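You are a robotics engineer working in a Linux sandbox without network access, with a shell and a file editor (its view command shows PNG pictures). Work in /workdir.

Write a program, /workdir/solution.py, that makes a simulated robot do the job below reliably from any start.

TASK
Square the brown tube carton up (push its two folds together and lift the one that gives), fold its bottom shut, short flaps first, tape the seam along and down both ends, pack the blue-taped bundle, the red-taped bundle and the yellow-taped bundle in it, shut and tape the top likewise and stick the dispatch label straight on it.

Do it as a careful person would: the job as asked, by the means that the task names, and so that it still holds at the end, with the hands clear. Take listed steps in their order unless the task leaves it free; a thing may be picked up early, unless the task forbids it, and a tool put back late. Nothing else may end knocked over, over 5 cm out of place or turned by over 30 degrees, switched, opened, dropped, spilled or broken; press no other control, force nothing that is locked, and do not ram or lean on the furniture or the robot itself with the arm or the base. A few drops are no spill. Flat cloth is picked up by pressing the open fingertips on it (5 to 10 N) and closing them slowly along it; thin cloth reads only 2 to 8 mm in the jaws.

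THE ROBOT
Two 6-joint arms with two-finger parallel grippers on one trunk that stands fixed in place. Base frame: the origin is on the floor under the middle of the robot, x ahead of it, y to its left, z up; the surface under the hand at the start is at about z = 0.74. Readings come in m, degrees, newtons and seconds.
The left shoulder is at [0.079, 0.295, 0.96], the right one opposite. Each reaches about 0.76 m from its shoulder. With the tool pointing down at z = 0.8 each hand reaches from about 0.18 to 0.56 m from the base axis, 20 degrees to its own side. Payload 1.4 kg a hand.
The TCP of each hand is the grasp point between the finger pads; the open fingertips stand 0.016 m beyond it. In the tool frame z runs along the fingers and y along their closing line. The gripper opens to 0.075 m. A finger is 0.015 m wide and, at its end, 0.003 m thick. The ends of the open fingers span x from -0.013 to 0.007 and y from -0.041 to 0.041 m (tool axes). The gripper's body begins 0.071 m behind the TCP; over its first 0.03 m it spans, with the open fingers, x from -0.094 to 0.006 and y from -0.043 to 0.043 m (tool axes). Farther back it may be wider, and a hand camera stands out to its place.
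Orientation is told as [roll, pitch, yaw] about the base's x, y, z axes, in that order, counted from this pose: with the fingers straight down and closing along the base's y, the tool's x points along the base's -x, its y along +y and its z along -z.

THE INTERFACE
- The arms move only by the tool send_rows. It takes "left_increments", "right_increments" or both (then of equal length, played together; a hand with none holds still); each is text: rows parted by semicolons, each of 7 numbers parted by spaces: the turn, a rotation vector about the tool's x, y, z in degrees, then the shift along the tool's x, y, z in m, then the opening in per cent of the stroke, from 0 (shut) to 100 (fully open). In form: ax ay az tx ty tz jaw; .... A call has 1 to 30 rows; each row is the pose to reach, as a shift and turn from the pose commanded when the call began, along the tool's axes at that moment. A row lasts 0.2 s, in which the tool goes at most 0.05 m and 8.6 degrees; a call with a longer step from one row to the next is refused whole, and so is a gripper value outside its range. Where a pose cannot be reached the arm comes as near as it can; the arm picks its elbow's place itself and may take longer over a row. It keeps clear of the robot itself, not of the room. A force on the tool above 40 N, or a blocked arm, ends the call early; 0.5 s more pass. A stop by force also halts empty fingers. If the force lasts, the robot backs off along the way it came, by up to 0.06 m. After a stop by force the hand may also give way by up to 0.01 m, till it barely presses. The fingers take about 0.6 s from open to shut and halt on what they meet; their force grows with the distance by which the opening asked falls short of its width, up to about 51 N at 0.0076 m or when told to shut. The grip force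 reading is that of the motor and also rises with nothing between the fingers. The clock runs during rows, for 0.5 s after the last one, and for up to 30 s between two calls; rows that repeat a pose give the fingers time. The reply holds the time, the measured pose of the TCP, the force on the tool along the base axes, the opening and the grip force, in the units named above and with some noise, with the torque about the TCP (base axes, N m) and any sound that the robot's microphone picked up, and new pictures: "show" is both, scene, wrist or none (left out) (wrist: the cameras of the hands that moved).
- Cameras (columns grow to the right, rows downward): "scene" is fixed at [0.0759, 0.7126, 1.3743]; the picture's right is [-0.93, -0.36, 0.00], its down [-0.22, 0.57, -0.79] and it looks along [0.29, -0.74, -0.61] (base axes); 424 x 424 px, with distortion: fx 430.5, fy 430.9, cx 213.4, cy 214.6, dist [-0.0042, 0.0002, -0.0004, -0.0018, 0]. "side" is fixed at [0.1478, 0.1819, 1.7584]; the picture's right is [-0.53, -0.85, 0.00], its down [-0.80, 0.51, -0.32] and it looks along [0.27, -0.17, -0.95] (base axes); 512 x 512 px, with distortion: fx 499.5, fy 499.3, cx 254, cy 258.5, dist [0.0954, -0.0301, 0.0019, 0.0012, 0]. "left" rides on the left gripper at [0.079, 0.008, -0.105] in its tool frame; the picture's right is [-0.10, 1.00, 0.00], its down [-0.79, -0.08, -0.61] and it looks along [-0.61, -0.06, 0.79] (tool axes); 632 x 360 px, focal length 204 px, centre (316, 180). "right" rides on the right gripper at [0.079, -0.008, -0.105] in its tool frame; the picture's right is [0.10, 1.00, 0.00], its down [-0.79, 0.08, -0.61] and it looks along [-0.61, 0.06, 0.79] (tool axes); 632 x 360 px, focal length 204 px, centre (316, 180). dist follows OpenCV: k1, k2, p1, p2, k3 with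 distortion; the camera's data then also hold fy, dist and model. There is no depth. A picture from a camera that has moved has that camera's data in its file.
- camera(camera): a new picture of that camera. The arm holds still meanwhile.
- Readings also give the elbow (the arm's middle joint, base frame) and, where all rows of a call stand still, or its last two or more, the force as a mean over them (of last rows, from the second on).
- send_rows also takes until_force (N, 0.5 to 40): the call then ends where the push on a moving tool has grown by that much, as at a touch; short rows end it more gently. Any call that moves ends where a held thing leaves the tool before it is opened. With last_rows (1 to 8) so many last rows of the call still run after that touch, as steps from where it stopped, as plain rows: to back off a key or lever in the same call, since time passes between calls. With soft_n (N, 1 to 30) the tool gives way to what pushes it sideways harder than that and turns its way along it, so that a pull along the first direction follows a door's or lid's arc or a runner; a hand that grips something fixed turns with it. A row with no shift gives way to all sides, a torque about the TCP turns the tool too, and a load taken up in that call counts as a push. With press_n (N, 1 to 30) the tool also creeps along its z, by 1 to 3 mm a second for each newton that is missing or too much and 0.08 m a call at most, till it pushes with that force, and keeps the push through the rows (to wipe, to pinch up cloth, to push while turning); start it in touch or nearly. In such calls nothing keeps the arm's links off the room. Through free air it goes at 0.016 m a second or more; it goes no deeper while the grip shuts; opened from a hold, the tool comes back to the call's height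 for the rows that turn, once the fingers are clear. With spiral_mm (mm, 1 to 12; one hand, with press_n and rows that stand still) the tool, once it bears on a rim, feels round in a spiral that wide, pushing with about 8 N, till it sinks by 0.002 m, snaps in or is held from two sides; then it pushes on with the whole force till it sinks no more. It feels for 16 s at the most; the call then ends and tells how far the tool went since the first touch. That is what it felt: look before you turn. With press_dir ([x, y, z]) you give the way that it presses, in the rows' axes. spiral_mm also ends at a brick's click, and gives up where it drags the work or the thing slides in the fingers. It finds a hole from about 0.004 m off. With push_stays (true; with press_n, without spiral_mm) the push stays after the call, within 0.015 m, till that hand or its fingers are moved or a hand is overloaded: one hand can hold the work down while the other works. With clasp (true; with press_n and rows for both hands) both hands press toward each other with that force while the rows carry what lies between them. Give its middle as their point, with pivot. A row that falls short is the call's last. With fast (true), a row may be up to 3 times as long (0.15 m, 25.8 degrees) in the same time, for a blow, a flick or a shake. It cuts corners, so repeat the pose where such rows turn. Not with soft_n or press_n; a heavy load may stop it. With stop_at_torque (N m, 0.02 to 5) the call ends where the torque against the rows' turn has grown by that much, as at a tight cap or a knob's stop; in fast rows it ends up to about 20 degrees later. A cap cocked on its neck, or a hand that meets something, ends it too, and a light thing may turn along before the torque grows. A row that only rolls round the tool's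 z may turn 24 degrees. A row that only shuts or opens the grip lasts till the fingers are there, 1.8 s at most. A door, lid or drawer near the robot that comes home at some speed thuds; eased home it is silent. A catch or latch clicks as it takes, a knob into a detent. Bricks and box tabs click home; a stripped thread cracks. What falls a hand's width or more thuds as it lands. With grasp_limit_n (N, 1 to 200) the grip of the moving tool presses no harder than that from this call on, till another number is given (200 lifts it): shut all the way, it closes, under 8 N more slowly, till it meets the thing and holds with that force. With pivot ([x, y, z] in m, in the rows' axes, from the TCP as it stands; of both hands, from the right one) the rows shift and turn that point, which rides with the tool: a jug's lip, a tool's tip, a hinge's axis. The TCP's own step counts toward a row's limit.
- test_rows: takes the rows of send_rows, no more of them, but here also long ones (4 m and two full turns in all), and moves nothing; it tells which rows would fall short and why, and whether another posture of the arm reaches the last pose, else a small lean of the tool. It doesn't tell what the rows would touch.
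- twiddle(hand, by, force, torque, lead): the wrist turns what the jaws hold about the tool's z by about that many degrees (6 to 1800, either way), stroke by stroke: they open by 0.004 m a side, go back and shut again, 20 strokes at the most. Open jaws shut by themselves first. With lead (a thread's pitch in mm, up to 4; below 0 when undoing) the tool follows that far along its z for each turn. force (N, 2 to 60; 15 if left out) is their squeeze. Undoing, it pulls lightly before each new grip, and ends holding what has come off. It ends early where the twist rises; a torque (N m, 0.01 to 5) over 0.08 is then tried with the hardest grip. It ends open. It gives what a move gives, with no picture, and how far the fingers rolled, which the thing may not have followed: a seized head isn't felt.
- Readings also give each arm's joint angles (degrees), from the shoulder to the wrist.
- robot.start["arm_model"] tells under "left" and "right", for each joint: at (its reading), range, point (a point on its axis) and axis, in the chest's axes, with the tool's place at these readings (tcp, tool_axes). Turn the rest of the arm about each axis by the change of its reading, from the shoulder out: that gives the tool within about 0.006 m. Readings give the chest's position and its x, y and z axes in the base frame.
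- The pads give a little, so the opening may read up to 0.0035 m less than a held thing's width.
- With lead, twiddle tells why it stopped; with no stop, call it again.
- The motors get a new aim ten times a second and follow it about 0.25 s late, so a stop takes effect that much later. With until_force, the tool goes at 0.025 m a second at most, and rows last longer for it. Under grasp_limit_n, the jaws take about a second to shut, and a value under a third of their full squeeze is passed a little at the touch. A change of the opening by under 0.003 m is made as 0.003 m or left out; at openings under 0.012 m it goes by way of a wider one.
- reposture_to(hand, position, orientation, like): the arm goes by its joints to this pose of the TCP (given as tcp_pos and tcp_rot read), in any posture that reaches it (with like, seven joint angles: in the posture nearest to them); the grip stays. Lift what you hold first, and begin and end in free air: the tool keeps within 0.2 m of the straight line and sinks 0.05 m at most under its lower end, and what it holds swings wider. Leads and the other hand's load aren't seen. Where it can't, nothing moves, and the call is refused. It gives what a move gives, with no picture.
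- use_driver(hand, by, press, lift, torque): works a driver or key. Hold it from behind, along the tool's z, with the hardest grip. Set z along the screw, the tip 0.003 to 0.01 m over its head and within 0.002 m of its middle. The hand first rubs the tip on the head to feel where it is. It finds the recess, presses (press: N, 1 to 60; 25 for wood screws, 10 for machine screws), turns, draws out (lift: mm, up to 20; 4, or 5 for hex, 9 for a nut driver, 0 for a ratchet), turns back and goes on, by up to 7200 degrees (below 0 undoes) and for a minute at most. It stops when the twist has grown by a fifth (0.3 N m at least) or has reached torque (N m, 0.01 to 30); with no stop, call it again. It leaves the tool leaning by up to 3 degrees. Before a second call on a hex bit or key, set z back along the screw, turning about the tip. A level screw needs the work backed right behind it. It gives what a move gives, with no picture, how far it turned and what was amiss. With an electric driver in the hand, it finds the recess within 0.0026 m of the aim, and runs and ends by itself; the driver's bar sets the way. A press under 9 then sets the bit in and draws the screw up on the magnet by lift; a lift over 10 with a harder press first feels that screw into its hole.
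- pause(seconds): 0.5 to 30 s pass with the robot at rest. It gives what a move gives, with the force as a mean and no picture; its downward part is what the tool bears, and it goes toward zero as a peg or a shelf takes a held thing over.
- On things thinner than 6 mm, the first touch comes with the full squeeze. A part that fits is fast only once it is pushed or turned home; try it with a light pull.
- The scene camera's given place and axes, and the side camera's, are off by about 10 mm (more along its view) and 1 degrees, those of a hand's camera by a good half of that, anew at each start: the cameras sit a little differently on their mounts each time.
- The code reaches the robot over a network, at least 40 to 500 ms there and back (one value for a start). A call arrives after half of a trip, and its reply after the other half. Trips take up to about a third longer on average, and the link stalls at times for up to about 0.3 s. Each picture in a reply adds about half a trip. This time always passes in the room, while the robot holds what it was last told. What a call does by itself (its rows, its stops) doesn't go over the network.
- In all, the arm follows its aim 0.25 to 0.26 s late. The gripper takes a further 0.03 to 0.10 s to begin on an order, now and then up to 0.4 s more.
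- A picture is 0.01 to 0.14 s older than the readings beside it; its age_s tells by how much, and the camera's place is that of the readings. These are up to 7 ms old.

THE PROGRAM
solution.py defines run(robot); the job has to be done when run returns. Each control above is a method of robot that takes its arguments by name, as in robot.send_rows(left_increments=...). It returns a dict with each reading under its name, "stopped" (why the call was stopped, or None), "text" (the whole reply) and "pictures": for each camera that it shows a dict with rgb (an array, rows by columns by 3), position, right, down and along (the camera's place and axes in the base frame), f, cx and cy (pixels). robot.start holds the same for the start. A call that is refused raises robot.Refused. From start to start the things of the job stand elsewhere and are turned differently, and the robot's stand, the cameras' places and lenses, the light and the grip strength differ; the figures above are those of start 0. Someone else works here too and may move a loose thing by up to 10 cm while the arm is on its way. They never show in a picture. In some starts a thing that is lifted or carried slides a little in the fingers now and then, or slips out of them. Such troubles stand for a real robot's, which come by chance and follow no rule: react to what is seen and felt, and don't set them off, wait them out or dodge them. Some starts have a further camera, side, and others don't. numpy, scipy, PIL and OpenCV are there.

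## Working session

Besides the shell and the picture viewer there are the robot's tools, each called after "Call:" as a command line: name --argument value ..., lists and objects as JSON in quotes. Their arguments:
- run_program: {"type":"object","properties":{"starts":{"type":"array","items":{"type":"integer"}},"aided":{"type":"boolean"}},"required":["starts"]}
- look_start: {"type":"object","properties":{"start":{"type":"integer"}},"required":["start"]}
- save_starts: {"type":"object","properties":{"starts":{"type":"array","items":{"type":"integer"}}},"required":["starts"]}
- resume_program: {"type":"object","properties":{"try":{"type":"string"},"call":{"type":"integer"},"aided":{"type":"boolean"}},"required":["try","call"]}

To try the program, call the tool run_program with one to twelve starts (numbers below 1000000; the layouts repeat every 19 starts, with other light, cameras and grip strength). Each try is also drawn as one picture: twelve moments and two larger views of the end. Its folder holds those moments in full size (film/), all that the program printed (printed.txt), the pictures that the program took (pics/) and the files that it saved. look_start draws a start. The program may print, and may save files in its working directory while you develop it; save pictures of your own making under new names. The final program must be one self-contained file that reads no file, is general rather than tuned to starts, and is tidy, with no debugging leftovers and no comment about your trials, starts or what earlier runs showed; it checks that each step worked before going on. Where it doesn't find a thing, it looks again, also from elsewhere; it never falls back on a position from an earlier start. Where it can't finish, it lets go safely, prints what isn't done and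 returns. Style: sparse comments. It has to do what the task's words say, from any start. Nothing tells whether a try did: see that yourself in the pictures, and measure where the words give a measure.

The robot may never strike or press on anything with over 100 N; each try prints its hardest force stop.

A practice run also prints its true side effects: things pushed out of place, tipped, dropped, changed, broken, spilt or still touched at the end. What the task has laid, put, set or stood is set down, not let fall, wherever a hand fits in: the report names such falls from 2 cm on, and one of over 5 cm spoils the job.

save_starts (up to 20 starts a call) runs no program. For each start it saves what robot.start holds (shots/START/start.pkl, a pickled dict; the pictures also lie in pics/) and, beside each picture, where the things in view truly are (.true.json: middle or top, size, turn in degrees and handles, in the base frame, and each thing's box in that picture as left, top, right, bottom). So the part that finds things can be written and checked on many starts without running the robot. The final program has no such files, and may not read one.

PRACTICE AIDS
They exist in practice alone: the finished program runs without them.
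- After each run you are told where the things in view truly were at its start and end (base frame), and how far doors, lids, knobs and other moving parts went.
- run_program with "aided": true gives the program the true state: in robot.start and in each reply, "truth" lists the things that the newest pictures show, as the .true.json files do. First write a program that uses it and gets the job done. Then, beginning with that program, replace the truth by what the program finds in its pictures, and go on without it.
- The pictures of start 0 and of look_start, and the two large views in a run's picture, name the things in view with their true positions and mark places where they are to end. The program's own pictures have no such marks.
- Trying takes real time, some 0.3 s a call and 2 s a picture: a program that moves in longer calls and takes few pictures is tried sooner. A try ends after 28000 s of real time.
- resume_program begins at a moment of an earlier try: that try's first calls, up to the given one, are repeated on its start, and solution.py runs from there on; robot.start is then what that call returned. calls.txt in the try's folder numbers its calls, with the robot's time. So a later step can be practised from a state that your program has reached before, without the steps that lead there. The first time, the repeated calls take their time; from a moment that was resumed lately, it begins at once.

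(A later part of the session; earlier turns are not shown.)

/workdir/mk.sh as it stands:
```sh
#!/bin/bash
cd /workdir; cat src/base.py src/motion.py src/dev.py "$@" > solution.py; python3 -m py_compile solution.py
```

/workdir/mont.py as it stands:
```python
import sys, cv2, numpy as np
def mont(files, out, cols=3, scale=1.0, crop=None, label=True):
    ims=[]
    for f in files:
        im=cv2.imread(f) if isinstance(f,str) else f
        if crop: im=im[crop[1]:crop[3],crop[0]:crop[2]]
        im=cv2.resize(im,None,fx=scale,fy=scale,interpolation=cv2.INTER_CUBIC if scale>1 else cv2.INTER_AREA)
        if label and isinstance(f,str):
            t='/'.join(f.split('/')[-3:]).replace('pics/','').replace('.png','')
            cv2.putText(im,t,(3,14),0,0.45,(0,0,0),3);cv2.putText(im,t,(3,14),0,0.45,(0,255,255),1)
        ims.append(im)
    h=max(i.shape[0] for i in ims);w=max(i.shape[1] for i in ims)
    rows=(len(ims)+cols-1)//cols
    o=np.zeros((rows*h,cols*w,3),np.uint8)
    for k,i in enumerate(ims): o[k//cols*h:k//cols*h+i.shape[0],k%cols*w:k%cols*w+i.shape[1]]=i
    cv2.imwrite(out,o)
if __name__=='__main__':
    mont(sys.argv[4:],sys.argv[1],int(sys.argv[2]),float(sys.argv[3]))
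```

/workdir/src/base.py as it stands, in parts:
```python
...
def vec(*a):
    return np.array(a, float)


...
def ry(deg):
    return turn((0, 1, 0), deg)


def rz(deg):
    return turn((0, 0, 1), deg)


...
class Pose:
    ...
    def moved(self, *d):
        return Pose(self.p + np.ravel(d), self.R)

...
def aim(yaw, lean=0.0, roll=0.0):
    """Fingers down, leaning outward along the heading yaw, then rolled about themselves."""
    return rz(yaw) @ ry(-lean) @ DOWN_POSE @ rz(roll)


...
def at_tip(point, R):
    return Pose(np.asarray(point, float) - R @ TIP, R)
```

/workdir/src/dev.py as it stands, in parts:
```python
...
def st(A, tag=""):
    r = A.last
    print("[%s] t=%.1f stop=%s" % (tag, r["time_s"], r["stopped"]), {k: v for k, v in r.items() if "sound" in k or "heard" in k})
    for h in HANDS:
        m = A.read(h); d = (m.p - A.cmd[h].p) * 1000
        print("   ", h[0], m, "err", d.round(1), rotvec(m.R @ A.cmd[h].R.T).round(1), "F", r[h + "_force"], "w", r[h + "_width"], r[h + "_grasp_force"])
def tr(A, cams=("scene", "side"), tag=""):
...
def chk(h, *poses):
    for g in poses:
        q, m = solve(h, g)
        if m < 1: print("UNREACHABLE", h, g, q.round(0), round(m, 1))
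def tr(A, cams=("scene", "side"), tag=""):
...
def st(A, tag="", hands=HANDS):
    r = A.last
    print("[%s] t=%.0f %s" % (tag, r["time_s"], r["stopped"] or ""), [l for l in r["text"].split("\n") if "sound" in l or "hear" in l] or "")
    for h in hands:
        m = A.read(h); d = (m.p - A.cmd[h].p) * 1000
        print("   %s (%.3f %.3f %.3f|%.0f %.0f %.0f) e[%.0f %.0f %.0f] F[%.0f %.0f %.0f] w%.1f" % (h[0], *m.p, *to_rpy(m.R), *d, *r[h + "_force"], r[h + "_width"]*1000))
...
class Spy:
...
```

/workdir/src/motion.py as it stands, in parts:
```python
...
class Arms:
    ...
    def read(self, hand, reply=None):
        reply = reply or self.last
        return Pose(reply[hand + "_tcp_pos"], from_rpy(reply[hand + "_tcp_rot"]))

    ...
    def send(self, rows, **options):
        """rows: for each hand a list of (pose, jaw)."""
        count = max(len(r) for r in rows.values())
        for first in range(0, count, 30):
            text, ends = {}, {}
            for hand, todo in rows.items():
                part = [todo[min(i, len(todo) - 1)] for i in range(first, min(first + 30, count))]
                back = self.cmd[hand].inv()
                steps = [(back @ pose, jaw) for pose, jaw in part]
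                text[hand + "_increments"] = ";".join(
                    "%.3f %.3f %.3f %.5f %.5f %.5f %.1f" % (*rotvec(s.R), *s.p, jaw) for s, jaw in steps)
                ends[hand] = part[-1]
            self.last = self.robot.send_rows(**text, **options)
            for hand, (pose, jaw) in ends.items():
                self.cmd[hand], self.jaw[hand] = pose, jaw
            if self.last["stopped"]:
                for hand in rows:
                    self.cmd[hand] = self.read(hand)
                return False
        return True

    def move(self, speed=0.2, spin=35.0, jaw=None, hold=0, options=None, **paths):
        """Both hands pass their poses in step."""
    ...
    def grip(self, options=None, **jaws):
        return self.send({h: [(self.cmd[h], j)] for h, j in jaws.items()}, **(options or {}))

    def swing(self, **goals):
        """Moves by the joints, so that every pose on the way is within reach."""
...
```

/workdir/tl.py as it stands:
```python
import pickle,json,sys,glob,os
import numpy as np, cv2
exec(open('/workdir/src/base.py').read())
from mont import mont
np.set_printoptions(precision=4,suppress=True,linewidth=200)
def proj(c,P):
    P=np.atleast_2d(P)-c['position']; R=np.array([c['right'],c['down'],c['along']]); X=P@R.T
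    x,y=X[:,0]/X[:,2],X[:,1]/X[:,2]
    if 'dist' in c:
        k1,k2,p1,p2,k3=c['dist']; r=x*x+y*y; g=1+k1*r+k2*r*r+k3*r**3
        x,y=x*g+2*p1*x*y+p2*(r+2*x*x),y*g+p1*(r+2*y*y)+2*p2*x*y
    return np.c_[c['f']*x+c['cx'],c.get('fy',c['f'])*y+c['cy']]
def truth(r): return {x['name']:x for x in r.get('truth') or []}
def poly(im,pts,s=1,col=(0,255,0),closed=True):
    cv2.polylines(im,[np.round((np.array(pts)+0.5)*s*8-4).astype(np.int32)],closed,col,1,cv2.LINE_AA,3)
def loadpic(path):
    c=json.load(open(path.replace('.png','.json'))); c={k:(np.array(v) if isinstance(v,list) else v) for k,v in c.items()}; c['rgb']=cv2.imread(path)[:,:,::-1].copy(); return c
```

Call:
resume_program --try "004_start17" --call 14 --aided true

```text
start 17: the program ran to its end; ended at 48 s after 21 calls; force stops 0; side effects: none; picture: runs/013_start17/film.png
truly, at the start (base frame, m): brown tube carton middle [0.36, -0.09, 0.742], turned -90.0 degrees; blue-taped bundle middle [0.376, 0.097, 0.758], turned -97.0 degrees; brown tube carton inside top [0.315, -0.09, 0.823], turned -90.0 degrees; red-taped bundle middle [0.348, 0.184, 0.758], turned 96.0 degrees; yellow-taped bundle middle [0.426, 0.324, 0.758], turned 135.0 degrees; dispatch label middle [0.585, -0.3, 0.815], turned -90.0 degrees; brown tube carton front bottom flap middle [0.269, -0.09, 0.742], turned to 0.0 degrees (shut 90.0, open 0.0); brown tube carton left bottom flap middle [0.273, -0.05, 0.748], turned to 0.0 degrees (shut 90.0, open 0.0); brown tube carton left wall middle [0.36, -0.05, 0.748], turned to 2.0 degrees (shut 90.0, open 0.0); brown tube carton back bottom flap middle [0.269, -0.25, 0.751], turned to 0.0 degrees (shut 90.0, open 0.0); brown tube carton back wall middle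 [0.36, -0.25, 0.751], turned to 178.0 degrees (shut 90.0, open 0.0); brown tube carton right bottom flap middle [0.272, -0.29, 0.745], turned to -0.0 degrees (shut 90.0, open 0.0); brown tube carton front top flap middle [0.451, -0.09, 0.742], turned to 0.0 degrees (shut 90.0, open 0.0); brown tube carton left top flap middle [0.447, -0.05, 0.748], turned to 0.0 degrees (shut 90.0, open 0.0); brown tube carton right wall middle [0.36, -0.29, 0.745], turned to 2.0 degrees (shut 90.0, open 0.0); brown tube carton back top flap middle [0.451, -0.25, 0.751], turned to 0.0 degrees (shut 90.0, open 0.0)
truly, at the end (base frame, m): brown tube carton middle [0.36, -0.09, 0.742], turned -90.0 degrees; blue-taped bundle middle [0.376, 0.097, 0.758], turned -97.0 degrees; brown tube carton inside top [0.315, -0.09, 0.823], turned -90.0 degrees; red-taped bundle middle [0.348, 0.184, 0.758], turned 96.0 degrees; yellow-taped bundle middle [0.426, 0.324, 0.758], turned 135.0 degrees; dispatch label middle [0.585, -0.3, 0.815], turned -90.0 degrees; brown tube carton left wall middle [0.36, -0.05, 0.748], turned to 2.0 degrees (shut 90.0, open 0.0); brown tube carton left bottom flap middle [0.273, -0.05, 0.748], turned to 0.0 degrees (shut 90.0, open 0.0); brown tube carton front bottom flap middle [0.269, -0.09, 0.742], turned to 0.0 degrees (shut 90.0, open 0.0); brown tube carton left top flap middle [0.447, -0.05, 0.748], turned to 0.0 degrees (shut 90.0, open 0.0); brown tube carton front top flap middle [0.451, -0.09, 0.742], turned to 0.0 degrees (shut 90.0, open 0.0); brown tube carton back wall middle [0.36, -0.25, 0.751], turned to 178.0 degrees (shut 90.0, open 0.0); brown tube carton right wall middle [0.36, -0.29, 0.745], turned to 2.0 degrees (shut 90.0, open 0.0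); brown tube carton right bottom flap middle [0.272, -0.29, 0.745], turned to -0.0 degrees (shut 90.0, open 0.0); brown tube carton back bottom flap middle [0.269, -0.25, 0.751], turned to 0.0 degrees (shut 90.0, open 0.0); brown tube carton back top flap middle [0.451, -0.25, 0.751], turned to 0.0 degrees (shut 90.0, open 0.0)
truly, parts that move: brown tube carton front bottom flap turns from 90 (shut) to 0 (open) degrees: 0 at the start, 0 to 0 on the way, 0 at the end; brown tube carton left bottom flap turns from 90 (shut) to 0 (open) degrees: 0 at the start, 0 to 0 on the way, 0 at the end; brown tube carton left wall turns from 90 (shut) to 0 (open) degrees: 2 at the start, 2 to 2 on the way, 2 at the end; brown tube carton back bottom flap turns from 90 (shut) to 0 (open) degrees: 0 at the start, 0 to 0 on the way, 0 at the end; brown tube carton back wall turns from 90 (shut) to 0 (open) degrees: 178 at the start, 178 to 178 on the way, 178 at the end; brown tube carton right bottom flap turns from 90 (shut) to 0 (open) degrees: -0 at the start, -0 to -0 on the way, -0 at the end; brown tube carton front top flap turns from 90 (shut) to 0 (open) degrees: 0 at the start, 0 to 0 on the way, 0 at the end; brown tube carton left top flap turns from 90 (shut) to 0 (open) degrees: 0 at the start, 0 to 0 on the way, 0 at the end
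rt by 0.005 m and 0.0 degrees)
[down] t=27  
   l (0.355 -0.055 0.788|-0 -20 -50) e[-0 -1 34] F[1 0 1] w0.0
   r (0.247 -0.298 0.815|20 -0 -90) e[-1 -0 45] F[2 -2 2] w74.6
time_s: 26.6
left_tcp_pos: [0.3552, -0.0552, 0.7885]
left_tcp_rot: [-0.1, -19.9, -49.7]
left_force: [0.9, 0.5, 1.1]
left_moment: [0.0, 0.03, -0.01]
left_width: 0.0
left_grasp_force: 39.5
left_joint angles: [50.3, 43.3, 0.0, 89.5, 27.3, 90.1, 0.5]
left_elbow: [0.189, 0.145, 1.1518]
right_tcp_pos: [0. dict_keys(['stopped', 'text', 'time_s', 'left_tcp_pos', 'left_tcp_rot', 'left_force', 'left_moment', 'left_width', 'left_grasp_force', 'left_joint angles', 'left_elbow', 'right_tcp_pos', 'right_tcp_rot', 'right_force', 'right_moment', 'right_width', 'right_grasp_force', 'right_joint angles', 'right_elbow', 'right hand out of reach, approached as far as the arm can', "left joints allow a turn about the tool's z of", "right joints allow a turn about the tool's z of", 'chest position', 'chest axes', 'truth', 'pictures'])
   T  ([0.36, -0.09, 0.742], -90.0, 0) [0.315, -0.09, 0.823] kb=0 kt=0 kw=178 fb=0 ft=0 lb=0 lt=0 lw=2 rb=-0 rw=2
[in] t=28  
   l (0.355 -0.055 0.788|-0 -20 -50) e[-0 -1 34] F[-0 -0 1] w0.0
   r (0.267 -0.296 0.812|20 0 -90) e[-4 2 43] F[-3 0 1] w74.6
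   T  ([0.36, -0.09, 0.742], -90.0, 0) [0.315, -0.09, 0.823] kb=0 kt=0 kw=178 fb=0 ft=0 lb=0 lt=0 lw=2 rb=-0 rw=2
[20] t=30  
   l (0.355 -0.055 0.788|-0 -20 -50) e[-0 -1 34] F[1 0 1] w0.0
   r (0.272 -0.297 0.835|20 0 -90) e[-3 1 42] F[-2 -1 -1] w74.6
   T  ([0.36, -0.09, 0.742], -90.0, 0) [0.315, -0.09, 0.823] kb=0 kt=0 kw=178 fb=0 ft=0 lb=0 lt=0 lw=2 rb=-0 rt=-0 rw=2
[60] t=32  
   l (0.355 -0.055 0.788|0 -20 -50) e[-0 -1 34] F[0 -0 0] w0.0
   r (0.306 -0.297 0.864|20 0 -90) e[-2 1 43] F[-2 0 -1] w74.6
   T  ([0.36, -0.09, 0.742], -90.0, 0) [0.315, -0.09, 0.823] kb=0 kw=178 fb=0 ft=0 lb=0 lt=0 lw=2 rb=-0 rt=-0 rw=2
[90] t=34  
   l (0.355 -0.055 0.788|0 -20 -50) e[-0 -0 33] F[-0 -0 -0] w0.0
   r (0.335 -0.297 0.862|20 0 -90) e[-4 1 43] F[-1 -0 -0] w74.6
   T  ([0.36, -0.09, 0.742], -90.0, 0) [0.315, -0.09, 0.823] kb=0 kw=178 fb=0 ft=0 lb=0 lt=0 lw=2 rb=-0 rt=-0 rw=2
[off] t=36  
   l (0.355 -0.055 0.788|0 -20 -50) e[-0 -0 33] F[0 -0 -0] w0.0
   r (0.337 -0.297 0.941|20 0 -90) e[-2 1 42] F[-1 0 -2] w74.6
   T  ([0.36, -0.09, 0.742], -90.0, 0) [0.315, -0.09, 0.823] kb=0 kt=0 kw=178 fb=0 ft=0 lb=0 lt=0 lw=2 rb=-0 rw=2
   T  ([0.36, -0.09, 0.742], -90.0, 0) [0.315, -0.09, 0.823] kb=0 kt=0 kw=178 fb=0 ft=0 lb=0 lt=0 lw=2 rb=-0 rw=2
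```

```bash
cd /workdir; head -3 runs/013_start17/printed.txt
```

```text
   <3 send_rows> right hand out of reach, approached as far as the arm can: row 2 (row 2: the arm would meet the robot's body; short by 0.005 m and 0.0 degrees)
[down] t=27  
   l (0.355 -0.055 0.788|-0 -20 -50) e[-0 -1 34] F[1 0 1] w0.0
```

```bash
cd /workdir; python3 - <<'E'
from tl import *
ims=[]
for n in ('10/pics/000_scene','6/pics/000_side','8/pics/000_side','5/pics/000_side'):
    c=loadpic('shots/%s.png'%n); s=700/c['rgb'].shape[0]
    im=cv2.resize((255*(c['rgb'][:,:,::-1]/255.)**0.6).astype('uint8'),None,fx=s,fy=s)
    x0,x1,y,z0,z1=-0.08,0.14,0.40,0.843,0.893
    for z in (z0,z1): poly(im,proj(c,np.array([[x0,-y,z],[x1,-y,z],[x1,y,z],[x0,y,z]])),s)
    ims.append(im)
mont(ims,'v/a.png',2)
E
```

```text
(no output)
```

View /workdir/v/a.png

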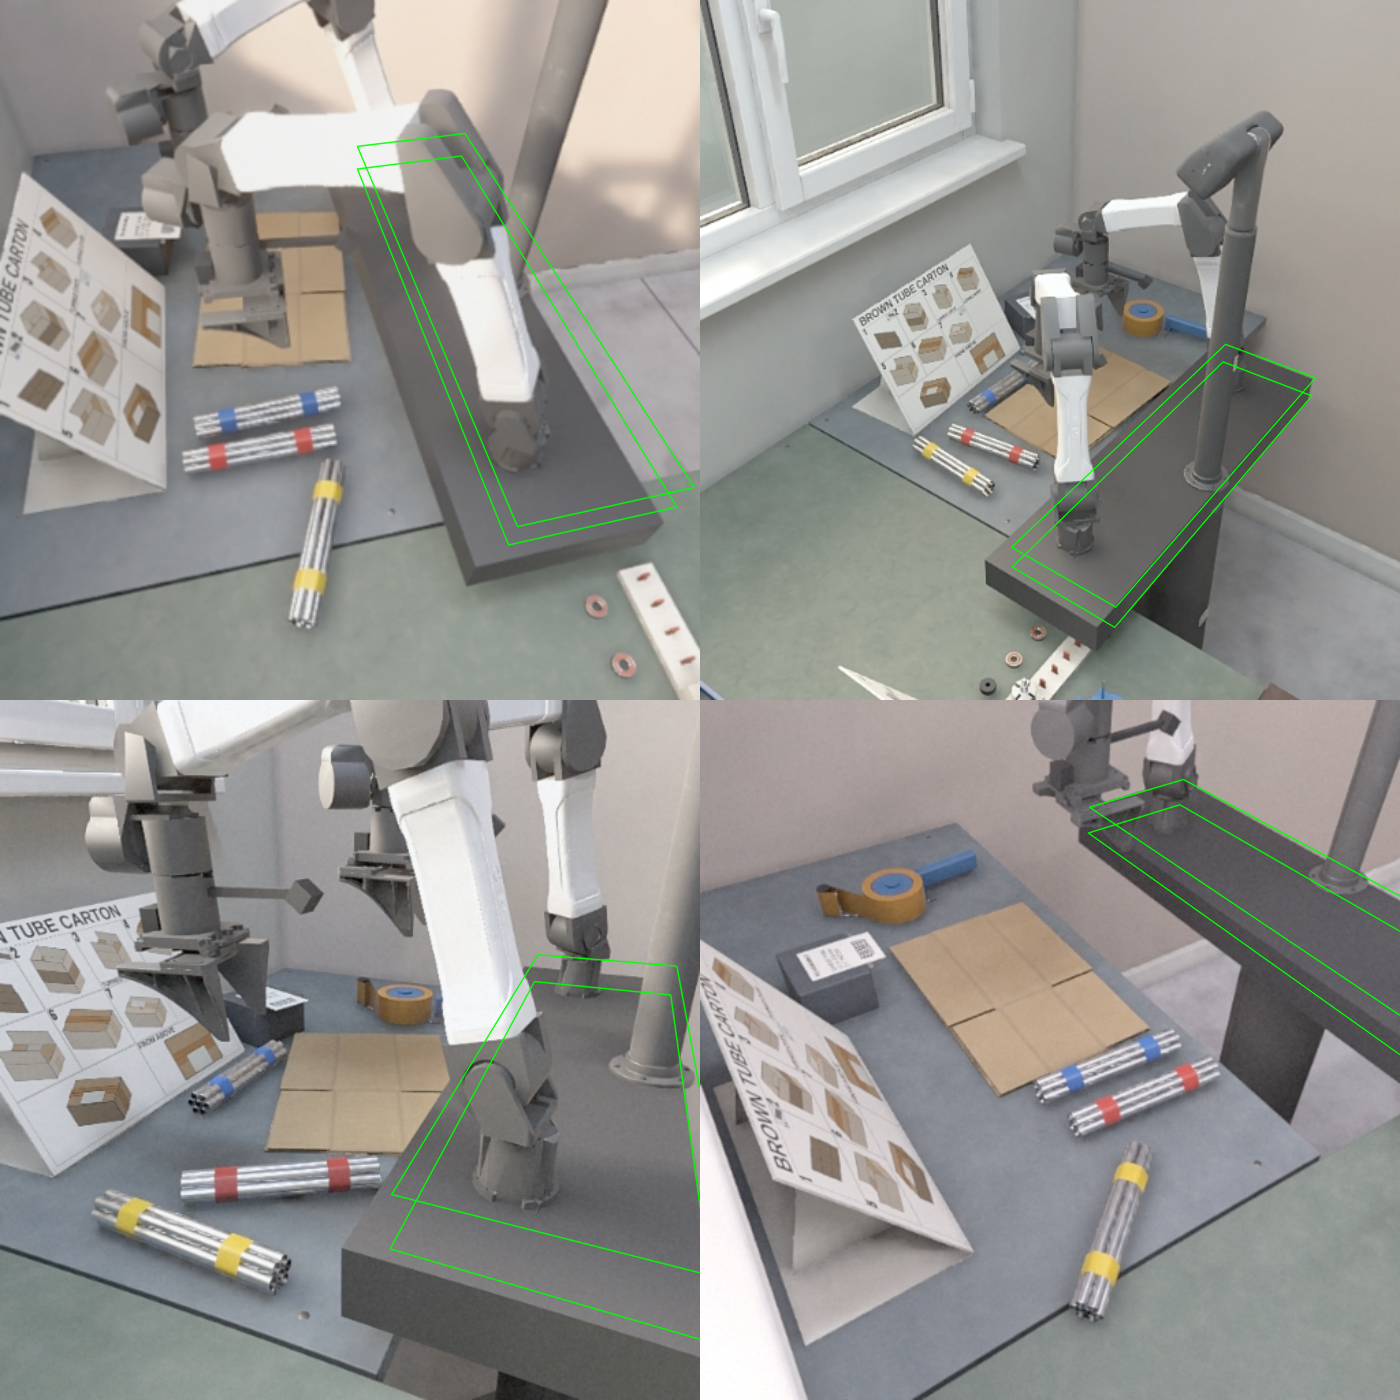

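```bash
cd /workdir; cat >> tl.py <<'E'
def tri(obs,x0=(0.3,0,0.8)):
    r=least_squares(lambda P:np.concatenate([proj(c,P)[0]-np.array(u) for c,u in obs]),x0); return r.x,np.abs(r.fun).max()
def onz(c,u,z):
    r=least_squares(lambda P:proj(c,vec(P[0],P[1],z))[0]-np.array(u),(c['position']+c['along']*(z-c['position'][2])/c['along'][2])[:2]); return r.x
E
python3 - <<'E'
from tl import *
cs=[loadpic('shots/%s.png'%n) for n in ('10/pics/000_scene','6/pics/000_side','8/pics/000_side')]
S=[c['rgb'].shape[0]/700 for c in cs]
for pts in ([(470,570),(286,562),(342,548)],[(470,585),(286,582),(342,617)],[(662,522),(398,628)]):
    print(tri([(c,np.array(p)*s) for c,p,s in zip(cs,pts,S)]))
# top views of all starts
ims=[]
xs=np.arange(0.05,0.85,0.002)[::-1]; ys=np.arange(-0.75,0.55,0.002)[::-1]
X,Y=np.meshgrid(xs,ys,indexing='ij'); P=np.c_[X.ravel(),Y.ravel(),np.full(X.size,0.745)]
for s,n in ((2,'scene'),(4,'scene'),(5,'side'),(7,'scene'),(9,'scene'),(12,'scene'),(3,'side'),(11,'side'),(15,'side')):
    c=loadpic(f'shots/{s}/pics/000_{n}.png'); u=proj(c,P).astype('float32').reshape(*X.shape,2)
    im=cv2.remap(c['rgb'][:,:,::-1],u[...,0],u[...,1],cv2.INTER_LINEAR); im=(255*(im/255.)**0.7).astype('uint8')
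    for x in np.arange(0.1,0.85,0.1):
        for y in np.arange(-0.7,0.55,0.1): cv2.circle(im,(int((0.548-y)/0.002),int((0.848-x)/0.002)),3 if abs(y)<.01 else 1,(0,0,255) if abs(x-0.4)<.01 else (0,255,0),-1)
    cv2.putText(im,str(s),(5,20),0,0.7,(0,255,255),2)
    ims.append(im)
mont(ims,'v/a.png',3,0.9)
E
```

```text
(array([0.1815, 0.4092, 0.8348]), np.float64(4.79738741709366))
(array([0.1781, 0.4135, 0.7744]), np.float64(4.132980258775092))
(array([-0.0567,  0.4126,  0.8353]), np.float64(0.17499590675481613))
```

View /workdir/v/a.png

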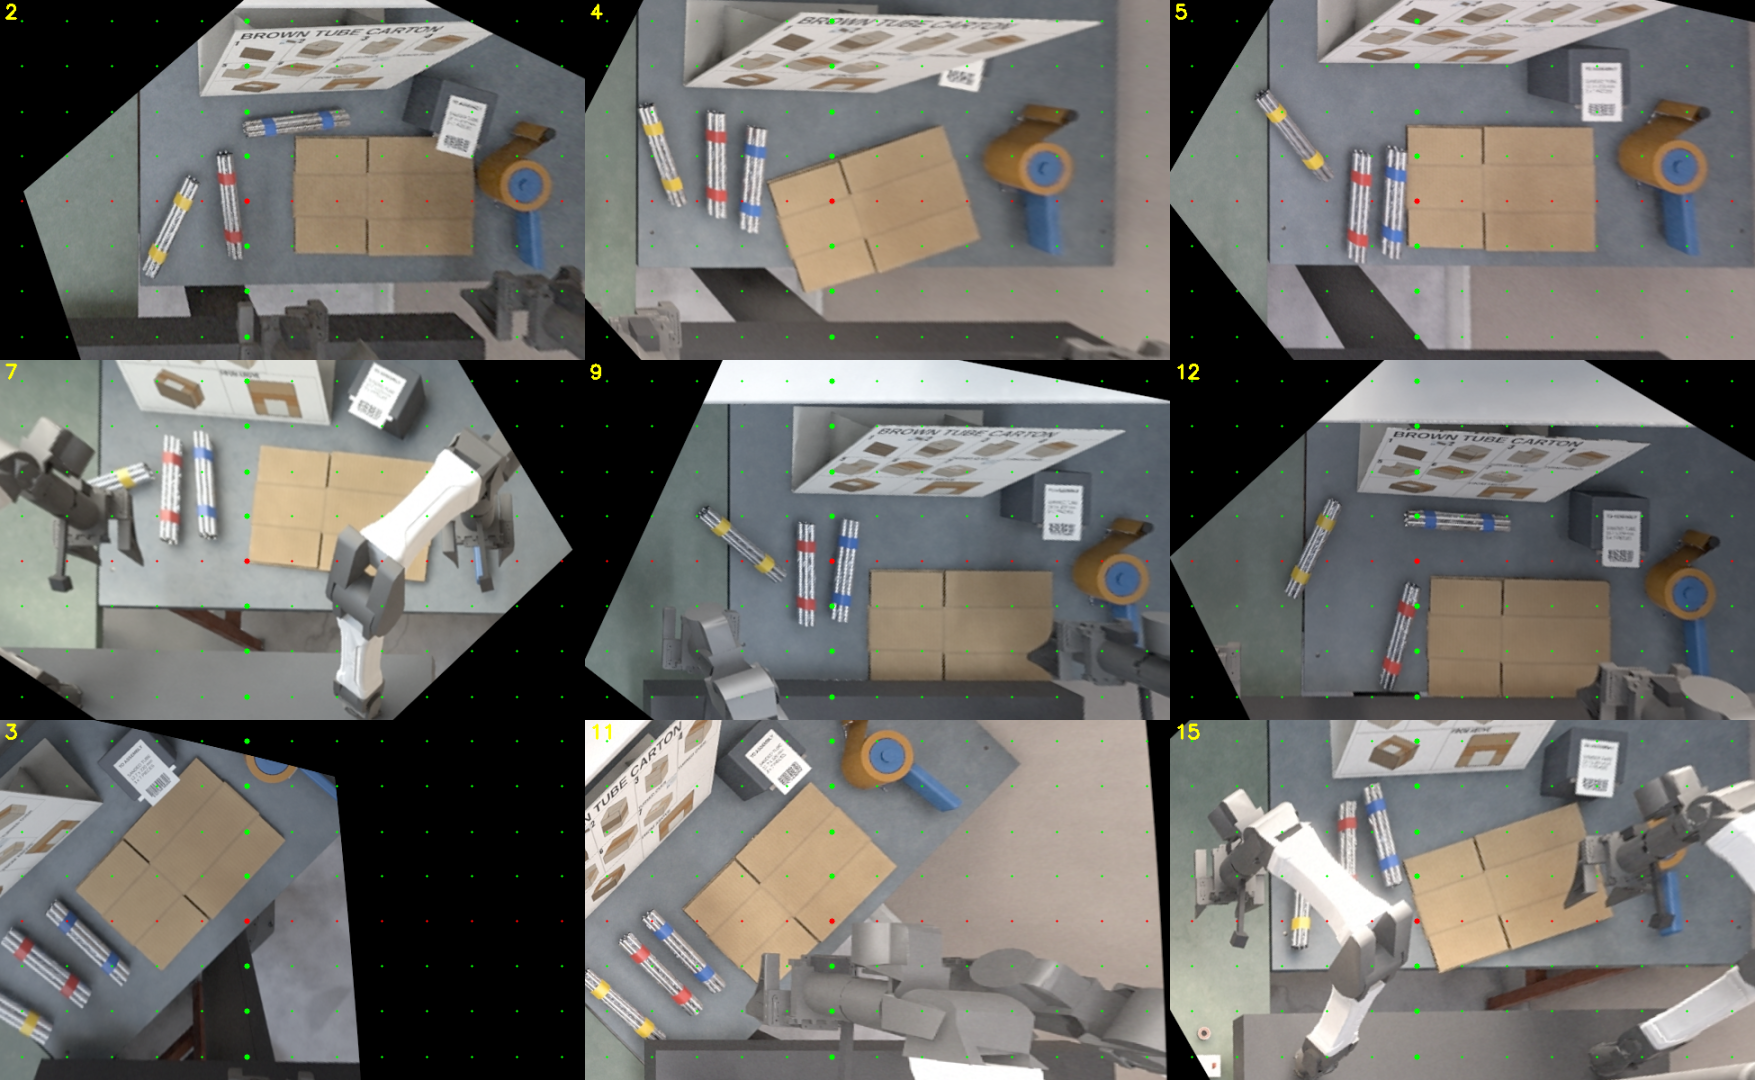

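```bash
cd /workdir
python3 - <<'E'
import re
s=open('/workdir/src/motion.py').read()
s=s.replace('''            if self.last["stopped"]:
''','''            if self.last["stopped"] or "out of reach" in self.last["text"]:
''')
open('/workdir/src/motion.py','w').write(s)
E
cat > exp/e4.py <<'E'

def run(robot):
    robot = Spy(robot); A = Arms(robot)
    L = at_tip((0.275,-0.12,0.735), aim(-50,20))
    R0 = at_tip((0.40,-0.40,0.741), aim(0))
    chk('left', L); chk('right', R0)
    A.swing(left=L.moved(0,0,0.15), right=R0.moved(0,0,0.15)); A.grip(left=0,right=0)
    A.move(left=L, right=R0, speed=0.1); st(A,'down'); tr(A, ('right',))
    H = vec(0.304,-0.40,0.749)
    def arc(a, r=0.068): return at_tip(H + vec(0.008+r*math.cos(math.radians(a)), 0, r*math.sin(math.radians(a))-0.008), aim(0))
    A.move(right=arc(0), speed=0.03); st(A,'in',['right']); tr(A, ('right',))
    A.move(right=[arc(a) for a in (5,10,15,20)], speed=0.03); st(A,'20',['right']); tr(A, ('right','scene'))
    A.move(right=[arc(a,0.06) for a in (30,40,50,60)], speed=0.05); st(A,'60',['right']); tr(A, ('right','scene'))
    A.move(right=[arc(a,0.05) for a in (70,80,90)], speed=0.05); st(A,'90',['right']); tr(A, ('right','scene'))
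    A.move(right=A.cmd['right'].moved(0.02,0,0.10), speed=0.05); st(A,'off',['right']); tr(A, ('right','scene'))
    robot.pause(seconds=10); tr(A, ('scene','side'))
E
./mk.sh exp/e4.py
```

```text
(no output)
```

Call:
run_program --starts '[9]' --aided true

```text
start 9: the program ran to its end; ended at 34 s after 21 calls; force stops 0; side effects: tube carton left is still touched; picture: runs/014_start9/film.png
truly, at the start (base frame, m): brown tube carton middle [0.253, -0.202, 0.742], turned -90.0 degrees; blue-taped bundle middle [0.388, -0.02, 0.758], turned -97.0 degrees; brown tube carton inside top [0.208, -0.202, 0.823], turned -90.0 degrees; red-taped bundle middle [0.38, 0.065, 0.758], turned -90.0 degrees; yellow-taped bundle middle [0.444, 0.207, 0.758], turned 140.0 degrees; dispatch label middle [0.524, -0.435, 0.815], turned -92.0 degrees; brown tube carton back wall middle [0.252, -0.362, 0.751], turned to 178.0 degrees (shut 90.0, open 0.0); brown tube carton back top flap middle [0.343, -0.362, 0.751], turned to 0.0 degrees (shut 90.0, open 0.0); brown tube carton front top flap middle [0.344, -0.203, 0.742], turned to 0.0 degrees (shut 90.0, open 0.0); brown tube carton left wall middle [0.253, -0.162, 0.748], turned to 2.0 degrees (shut 90.0, open 0.0); brown tube carton left top flap middle [0.34, -0.162, 0.748], turned to 0.0 degrees (shut 90.0, open 0.0); brown tube carton back bottom flap middle [0.161, -0.362, 0.751], turned to 0.0 degrees (shut 90.0, open 0.0); brown tube carton front bottom flap middle [0.161, -0.202, 0.742], turned to 0.0 degrees (shut 90.0, open 0.0); brown tube carton left bottom flap middle [0.165, -0.162, 0.748], turned to 0.0 degrees (shut 90.0, open 0.0); label feeder middle [0.55, -0.436, 0.777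], turned -92.0 degrees; blue tape gun middle [0.343, -0.598, 0.769], turned 5.0 degrees
truly, at the end (base frame, m): brown tube carton middle [0.253, -0.203, 0.742], turned -90.0 degrees; blue-taped bundle middle [0.388, -0.02, 0.758], turned -97.0 degrees; brown tube carton inside top [0.208, -0.203, 0.823], turned -90.0 degrees; red-taped bundle middle [0.38, 0.065, 0.758], turned -90.0 degrees; yellow-taped bundle middle [0.444, 0.207, 0.758], turned 140.0 degrees; dispatch label middle [0.524, -0.435, 0.815], turned -92.0 degrees; brown tube carton left wall middle [0.253, -0.163, 0.748], turned to 2.0 degrees (shut 90.0, open 0.0); brown tube carton left top flap middle [0.341, -0.164, 0.748], turned to 0.0 degrees (shut 90.0, open 0.0); brown tube carton front top flap middle [0.344, -0.204, 0.742], turned to 0.1 degrees (shut 90.0, open 0.0); brown tube carton left bottom flap middle [0.166, -0.162, 0.748], turned to 0.0 degrees (shut 90.0, open 0.0); brown tube carton back top flap middle [0.343, -0.364, 0.751], turned to -0.0 degrees (shut 90.0, open 0.0); brown tube carton back wall middle [0.252, -0.363, 0.751], turned to 178.0 degrees (shut 90.0, open 0.0); brown tube carton back bottom flap middle [0.16, -0.362, 0.751], turned to 0.0 degrees (shut 90.0, open 0.0); blue tape gun middle [0.343, -0.598, 0.769], turned 5.0 degrees; label feeder middle [0.55, -0.436, 0.777], turned -92.0 degrees; leaflet middle [0.648, -0.123, 0.873], turned -91.0 degrees
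truly, parts that move: brown tube carton back wall turns from 90 (shut) to 0 (open) degrees: 178 at the start, 178 to 178 on the way, 178 at the end; brown tube carton back top flap turns from 90 (shut) to 0 (open) degrees: 0 at the start, 0 to 0 on the way, -0 at the end; brown tube carton front top flap turns from 90 (shut) to 0 (open) degrees: 0 at the start, 0 to 0.1 on the way, 0.1 at the end; brown tube carton left wall turns from 90 (shut) to 0 (open) degrees: 2 at the start, 2 to 2 on the way, 2 at the end; brown tube carton left top flap turns from 90 (shut) to 0 (open) degrees: 0 at the start, 0 to 0 on the way, 0 at the end; brown tube carton back bottom flap turns from 90 (shut) to 0 (open) degrees: 0 at the start, 0 to 0 on the way, 0 at the end; brown tube carton front bottom flap turns from 90 (shut) to 0 (open) degrees: 0 at the start, 0 to 0 on the way, 0 at the end; brown tube carton left bottom flap turns from 90 (shut) to 0 (open) degrees: 0 at the start, 0 to 0 on the way, 0 at the end
[down] t=8  
   l (0.272 -0.117 0.770|-0 -20 -50) e[2 -2 21] F[-1 -2 11] w0.0
   r (0.400 -0.400 0.771|-0 -0 0) e[2 -0 14] F[-6 2 8] w0.0
   T  ([0.253, -0.202, 0.742], -90.0, 0) [0.208, -0.202, 0.823] kb=0 kt=0 kw=178 fb=0 ft=0 lb=0 lt=0 lw=2
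[in] t=10  
   r (0.399 -0.403 0.766|-1 -4 0) e[21 -3 9] F[4 -0 3] w0.0
   T  ([0.253, -0.202, 0.742], -90.0, 0) [0.208, -0.202, 0.823] kb=0 kt=0 kw=178 fb=0 ft=0 lb=0 lt=0 lw=2
[20] t=12  
   r (0.376 -0.400 0.777|-0 0 0) e[2 0 -3] F[5 -0 -2] w0.0
   T  ([0.253, -0.202, 0.742], -90.0, 0) [0.208, -0.202, 0.823] kb=0 kt=-0 kw=178 fb=0 ft=0 lb=0 lt=0 lw=2
[60] t=15  
   r (0.343 -0.400 0.806|-0 -0 0) e[3 0 -3] F[3 -2 -2] w0.0
   T  ([0.253, -0.203, 0.742], -90.0, 0) [0.208, -0.202, 0.823] kb=0 kt=-0 kw=178 ft=0 lb=0 lt=0 lw=2
[90] t=17  
   r (0.310 -0.399 0.805|0 1 0) e[0 1 -2] F[2 0 -1] w0.0
   T  ([0.253, -0.203, 0.742], -90.0, 0) [0.208, -0.202, 0.823] kb=0 kt=-0 kw=178 fb=0 ft=0 lb=0 lt=0 lw=2
[off] t=21  
   r (0.329 -0.400 0.904|0 0 0) e[-1 0 -3] F[0 -0 -2] w0.0
   T  ([0.253, -0.203, 0.742], -90.0, 0) [0.208, -0.202, 0.823] kb=0 kt=-0 kw=178 ft=0 lb=0 lt=0 lw=2
   T  ([0.253, -0.203, 0.742], -90.0, 0) [0.208, -0.203, 0.823] kb=0 kt=-0 kw=178 ft=0 lb=0 lt=0 lw=2
```

```bash
cd /workdir; ls runs/014_start9/pics/*.png | tr '\n' ' '; python3 - <<'E'
from tl import *
fs=sorted(glob.glob('runs/014_start9/pics/*right.png'))
ims=[]
for f in fs[:4]:
    c=loadpic(f); im=(255*(c['rgb'][:,:,::-1]/255.)**0.7).astype('uint8'); im=cv2.resize(im,None,fx=1.3,fy=1.3)
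    F=Pose((0.253,-0.202,0.7527),rz(-90.3))
    for v in (0.0505,0.131):
      poly(im,proj(c,F@np.array([[.04,0,0],[.28,0,0],[.28,v,0],[.04,v,0]])),1.3)
    ims.append(im)
mont(ims,'v/a.png',2)
E
```

```text
runs/014_start9/pics/000_left.png runs/014_start9/pics/000_right.png runs/014_start9/pics/000_scene.png runs/014_start9/pics/000_side.png runs/014_start9/pics/005_right.png runs/014_start9/pics/007_right.png runs/014_start9/pics/010_right.png runs/014_start9/pics/011_scene.png runs/014_start9/pics/013_right.png runs/014_start9/pics/014_scene.png runs/014_start9/pics/016_right.png runs/014_start9/pics/017_scene.png runs/014_start9/pics/019_right.png runs/014_start9/pics/020_scene.png runs/014_start9/pics/023_scene.png runs/014_start9/pics/024_side.png 
```

View /workdir/v/a.png

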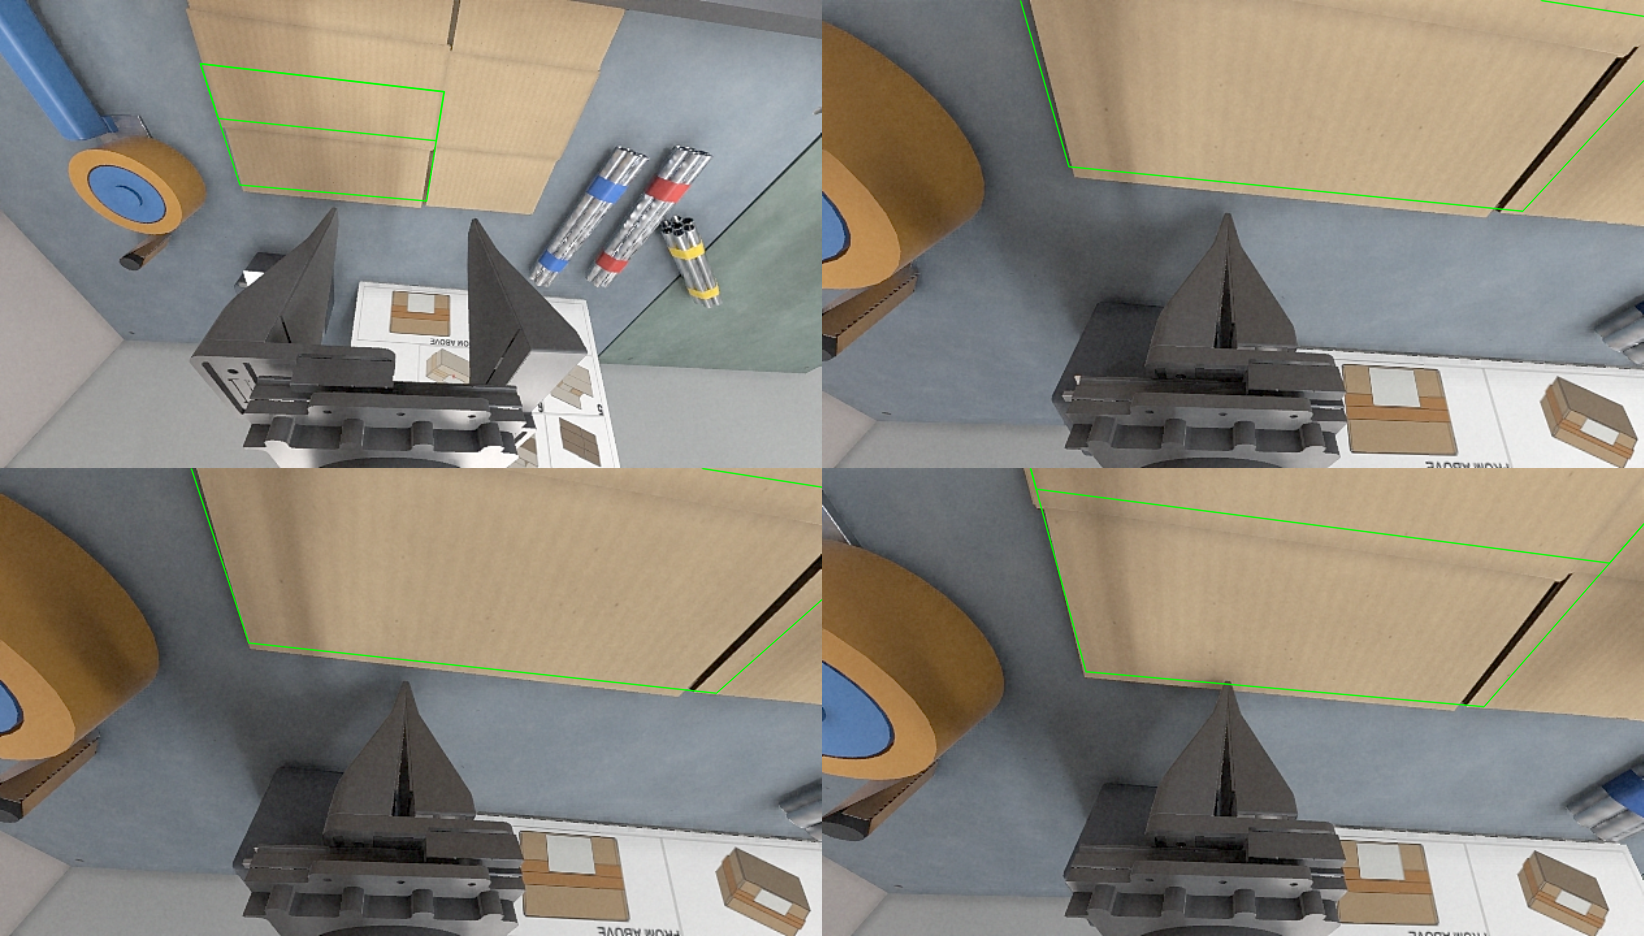

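```bash
cd /workdir; sed -i 's/R0 = at_tip((0.40,-0.40,0.741), aim(0))/RR = aim(80); R0 = at_tip((0.40,-0.36,0.739), RR)/; s/H = vec(0.304,-0.40,0.749)/H = vec(0.304,-0.36,0.749)/; s/-0.008), aim(0))/-0.008), RR)/; s/vec(0.008+r/vec(0.004+r/; s/0.275,-0.12,0.735/0.275,-0.12,0.745/' exp/e4.py; ./mk.sh exp/e4.py
```

```text
(no output)
```

Call:
run_program --starts '[9]' --aided true

```text
start 9: the program ran to its end; ended at 34 s after 21 calls; force stops 0; side effects: tube carton left is still touched; picture: runs/015_start9/film.png
truly, at the start (base frame, m): brown tube carton middle [0.253, -0.202, 0.742], turned -90.0 degrees; blue-taped bundle middle [0.388, -0.02, 0.758], turned -97.0 degrees; brown tube carton inside top [0.208, -0.202, 0.823], turned -90.0 degrees; red-taped bundle middle [0.38, 0.065, 0.758], turned -90.0 degrees; yellow-taped bundle middle [0.444, 0.207, 0.758], turned 140.0 degrees; dispatch label middle [0.524, -0.435, 0.815], turned -92.0 degrees; brown tube carton back wall middle [0.252, -0.362, 0.751], turned to 178.0 degrees (shut 90.0, open 0.0); brown tube carton back top flap middle [0.343, -0.362, 0.751], turned to 0.0 degrees (shut 90.0, open 0.0); brown tube carton front top flap middle [0.344, -0.203, 0.742], turned to 0.0 degrees (shut 90.0, open 0.0); brown tube carton left wall middle [0.253, -0.162, 0.748], turned to 2.0 degrees (shut 90.0, open 0.0); brown tube carton left top flap middle [0.34, -0.162, 0.748], turned to 0.0 degrees (shut 90.0, open 0.0); brown tube carton back bottom flap middle [0.161, -0.362, 0.751], turned to 0.0 degrees (shut 90.0, open 0.0); brown tube carton front bottom flap middle [0.161, -0.202, 0.742], turned to 0.0 degrees (shut 90.0, open 0.0); brown tube carton left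 bottom flap middle [0.165, -0.162, 0.748], turned to 0.0 degrees (shut 90.0, open 0.0); label feeder middle [0.55, -0.436, 0.777], turned -92.0 degrees; blue tape gun middle [0.343, -0.598, 0.769], turned 5.0 degrees
truly, at the end (base frame, m): brown tube carton middle [0.251, -0.202, 0.742], turned -91.0 degrees; blue-taped bundle middle [0.388, -0.02, 0.758], turned -97.0 degrees; brown tube carton inside top [0.206, -0.201, 0.823], turned -91.0 degrees; red-taped bundle middle [0.38, 0.065, 0.758], turned -90.0 degrees; yellow-taped bundle middle [0.444, 0.207, 0.758], turned 140.0 degrees; dispatch label middle [0.524, -0.435, 0.815], turned -92.0 degrees; brown tube carton left wall middle [0.252, -0.162, 0.748], turned to 2.0 degrees (shut 90.0, open 0.0); brown tube carton left top flap middle [0.339, -0.164, 0.748], turned to 0.0 degrees (shut 90.0, open 0.0); brown tube carton front top flap middle [0.342, -0.205, 0.742], turned to 0.1 degrees (shut 90.0, open 0.0); brown tube carton left bottom flap middle [0.164, -0.16, 0.748], turned to 0.0 degrees (shut 90.0, open 0.0); brown tube carton front bottom flap middle [0.159, -0.2, 0.742], turned to 0.0 degrees (shut 90.0, open 0.0); brown tube carton back top flap middle [0.338, -0.364, 0.752], turned to -1.1 degrees (shut 90.0, open 0.0); brown tube carton back wall middle [0.247, -0.362, 0.751], turned to 178.0 degrees (shut 90.0, open 0.0); brown tube carton back bottom flap middle [0.156, -0.36, 0.751], turned to 0.0 degrees (shut 90.0, open 0.0); label feeder middle [0.55, -0.436, 0.777], turned -92.0 degrees; blue tape gun middle [0.343, -0.598, 0.769], turned 5.0 degrees
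truly, parts that move: brown tube carton back wall turns from 90 (shut) to 0 (open) degrees: 178 at the start, 178 to 178 on the way, 178 at the end; brown tube carton back top flap turns from 90 (shut) to 0 (open) degrees: 0 at the start, -1.1 to 0 on the way, -1.1 at the end; brown tube carton front top flap turns from 90 (shut) to 0 (open) degrees: 0 at the start, 0 to 0.1 on the way, 0.1 at the end; brown tube carton left wall turns from 90 (shut) to 0 (open) degrees: 2 at the start, 2 to 2 on the way, 2 at the end; brown tube carton left top flap turns from 90 (shut) to 0 (open) degrees: 0 at the start, 0 to 0 on the way, 0 at the end; brown tube carton back bottom flap turns from 90 (shut) to 0 (open) degrees: 0 at the start, 0 to 0 on the way, 0 at the end; brown tube carton front bottom flap turns from 90 (shut) to 0 (open) degrees: 0 at the start, 0 to 0 on the way, 0 at the end; brown tube carton left bottom flap turns from 90 (shut) to 0 (open) degrees: 0 at the start, 0 to 0 on the way, 0 at the end
[down] t=8  
   l (0.271 -0.117 0.770|-0 -20 -50) e[1 -2 11] F[-1 2 7] w0.0
   r (0.401 -0.361 0.759|-0 -0 80) e[2 0 4] F[-1 0 1] w0.0
   T  ([0.253, -0.202, 0.742], -90.0, 0) [0.208, -0.202, 0.823] kb=0 kt=0 kw=178 fb=0 ft=0 lb=0 lt=0 lw=2
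[in] t=10  
   r (0.384 -0.363 0.757|-2 -0 80) e[8 -1 0] F[4 -0 -0] w0.0
   T  ([0.252, -0.202, 0.742], -91.0, 0) [0.207, -0.202, 0.823] kb=0 kt=-0 kw=178 fb=0 ft=0 lb=0 lt=0 lw=2
[20] t=12  
   r (0.373 -0.362 0.778|-0 0 80) e[2 -0 -2] F[4 -0 -3] w0.0
   T  ([0.251, -0.202, 0.742], -91.0, 0) [0.206, -0.201, 0.823] kb=0 kt=-1 kw=178 fb=0 ft=0 lb=0 lt=0 lw=2
[60] t=15  
   r (0.340 -0.362 0.806|-0 0 80) e[2 0 -3] F[2 0 -1] w0.0
   T  ([0.251, -0.202, 0.742], -91.0, 0) [0.206, -0.201, 0.823] kb=0 kt=-1 kw=178 fb=0 ft=0 lb=0 lt=0 lw=2
[90] t=17  
   r (0.308 -0.361 0.805|0 0 80) e[0 1 -2] F[2 1 -1] w0.0
   T  ([0.251, -0.202, 0.742], -91.0, 0) [0.206, -0.201, 0.823] kb=0 kt=-1 kw=178 fb=0 ft=0 lb=0 lt=0 lw=2
[off] t=21  
   r (0.327 -0.362 0.904|0 0 80) e[-1 0 -3] F[0 0 -1] w0.0
   T  ([0.251, -0.202, 0.742], -91.0, 0) [0.206, -0.201, 0.823] kb=0 kt=-1 kw=178 fb=0 ft=0 lb=0 lt=0 lw=2
   T  ([0.251, -0.202, 0.742], -91.0, 0) [0.206, -0.201, 0.823] kb=0 kt=-1 kw=178 fb=0 ft=0 lb=0 lt=0 lw=2
```

```bash
cd /workdir; cat > exp/e4.py <<'E'

def run(robot):
    robot = Spy(robot); A = Arms(robot)
    L = at_tip((0.275,-0.19,0.728), aim(-55,30))
    RR = ry(25)@aim(90); R0 = at_tip((0.395,-0.345,0.739), RR)
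    chk('left', L); chk('right', R0)
    A.swing(left=L.moved(0,0,0.15), right=R0.moved(0,0,0.15)); A.grip(left=100,right=0)
    A.move(left=L, right=R0, speed=0.1); st(A,'down'); tr(A, ('right',))
    H = vec(0.304,-0.345,0.749)
    def arc(a, r=0.062): return at_tip(H + vec(0.002+r*math.cos(math.radians(a)), 0, r*math.sin(math.radians(a))-0.008), RR)
    A.move(right=arc(0), speed=0.03); st(A,'in',['right']); tr(A, ('right',))
    A.move(right=[arc(a) for a in (5,10,15,20)], speed=0.03); st(A,'20',['right']); tr(A, ('right','scene'))
    A.move(right=[arc(a,0.06) for a in (30,40,50,60)], speed=0.05); st(A,'60',['right']); tr(A, ('right','scene'))
    A.move(right=[arc(a,0.05) for a in (70,80,90)], speed=0.05); st(A,'90',['right']); tr(A, ('right','scene'))
    A.move(right=A.cmd['right'].moved(0.04,0,0.10), speed=0.05); st(A,'off',['right']); tr(A, ('right','scene'))
    robot.pause(seconds=10); tr(A, ('scene','side'))
E
./mk.sh exp/e4.py
```

```text
(no output)
```

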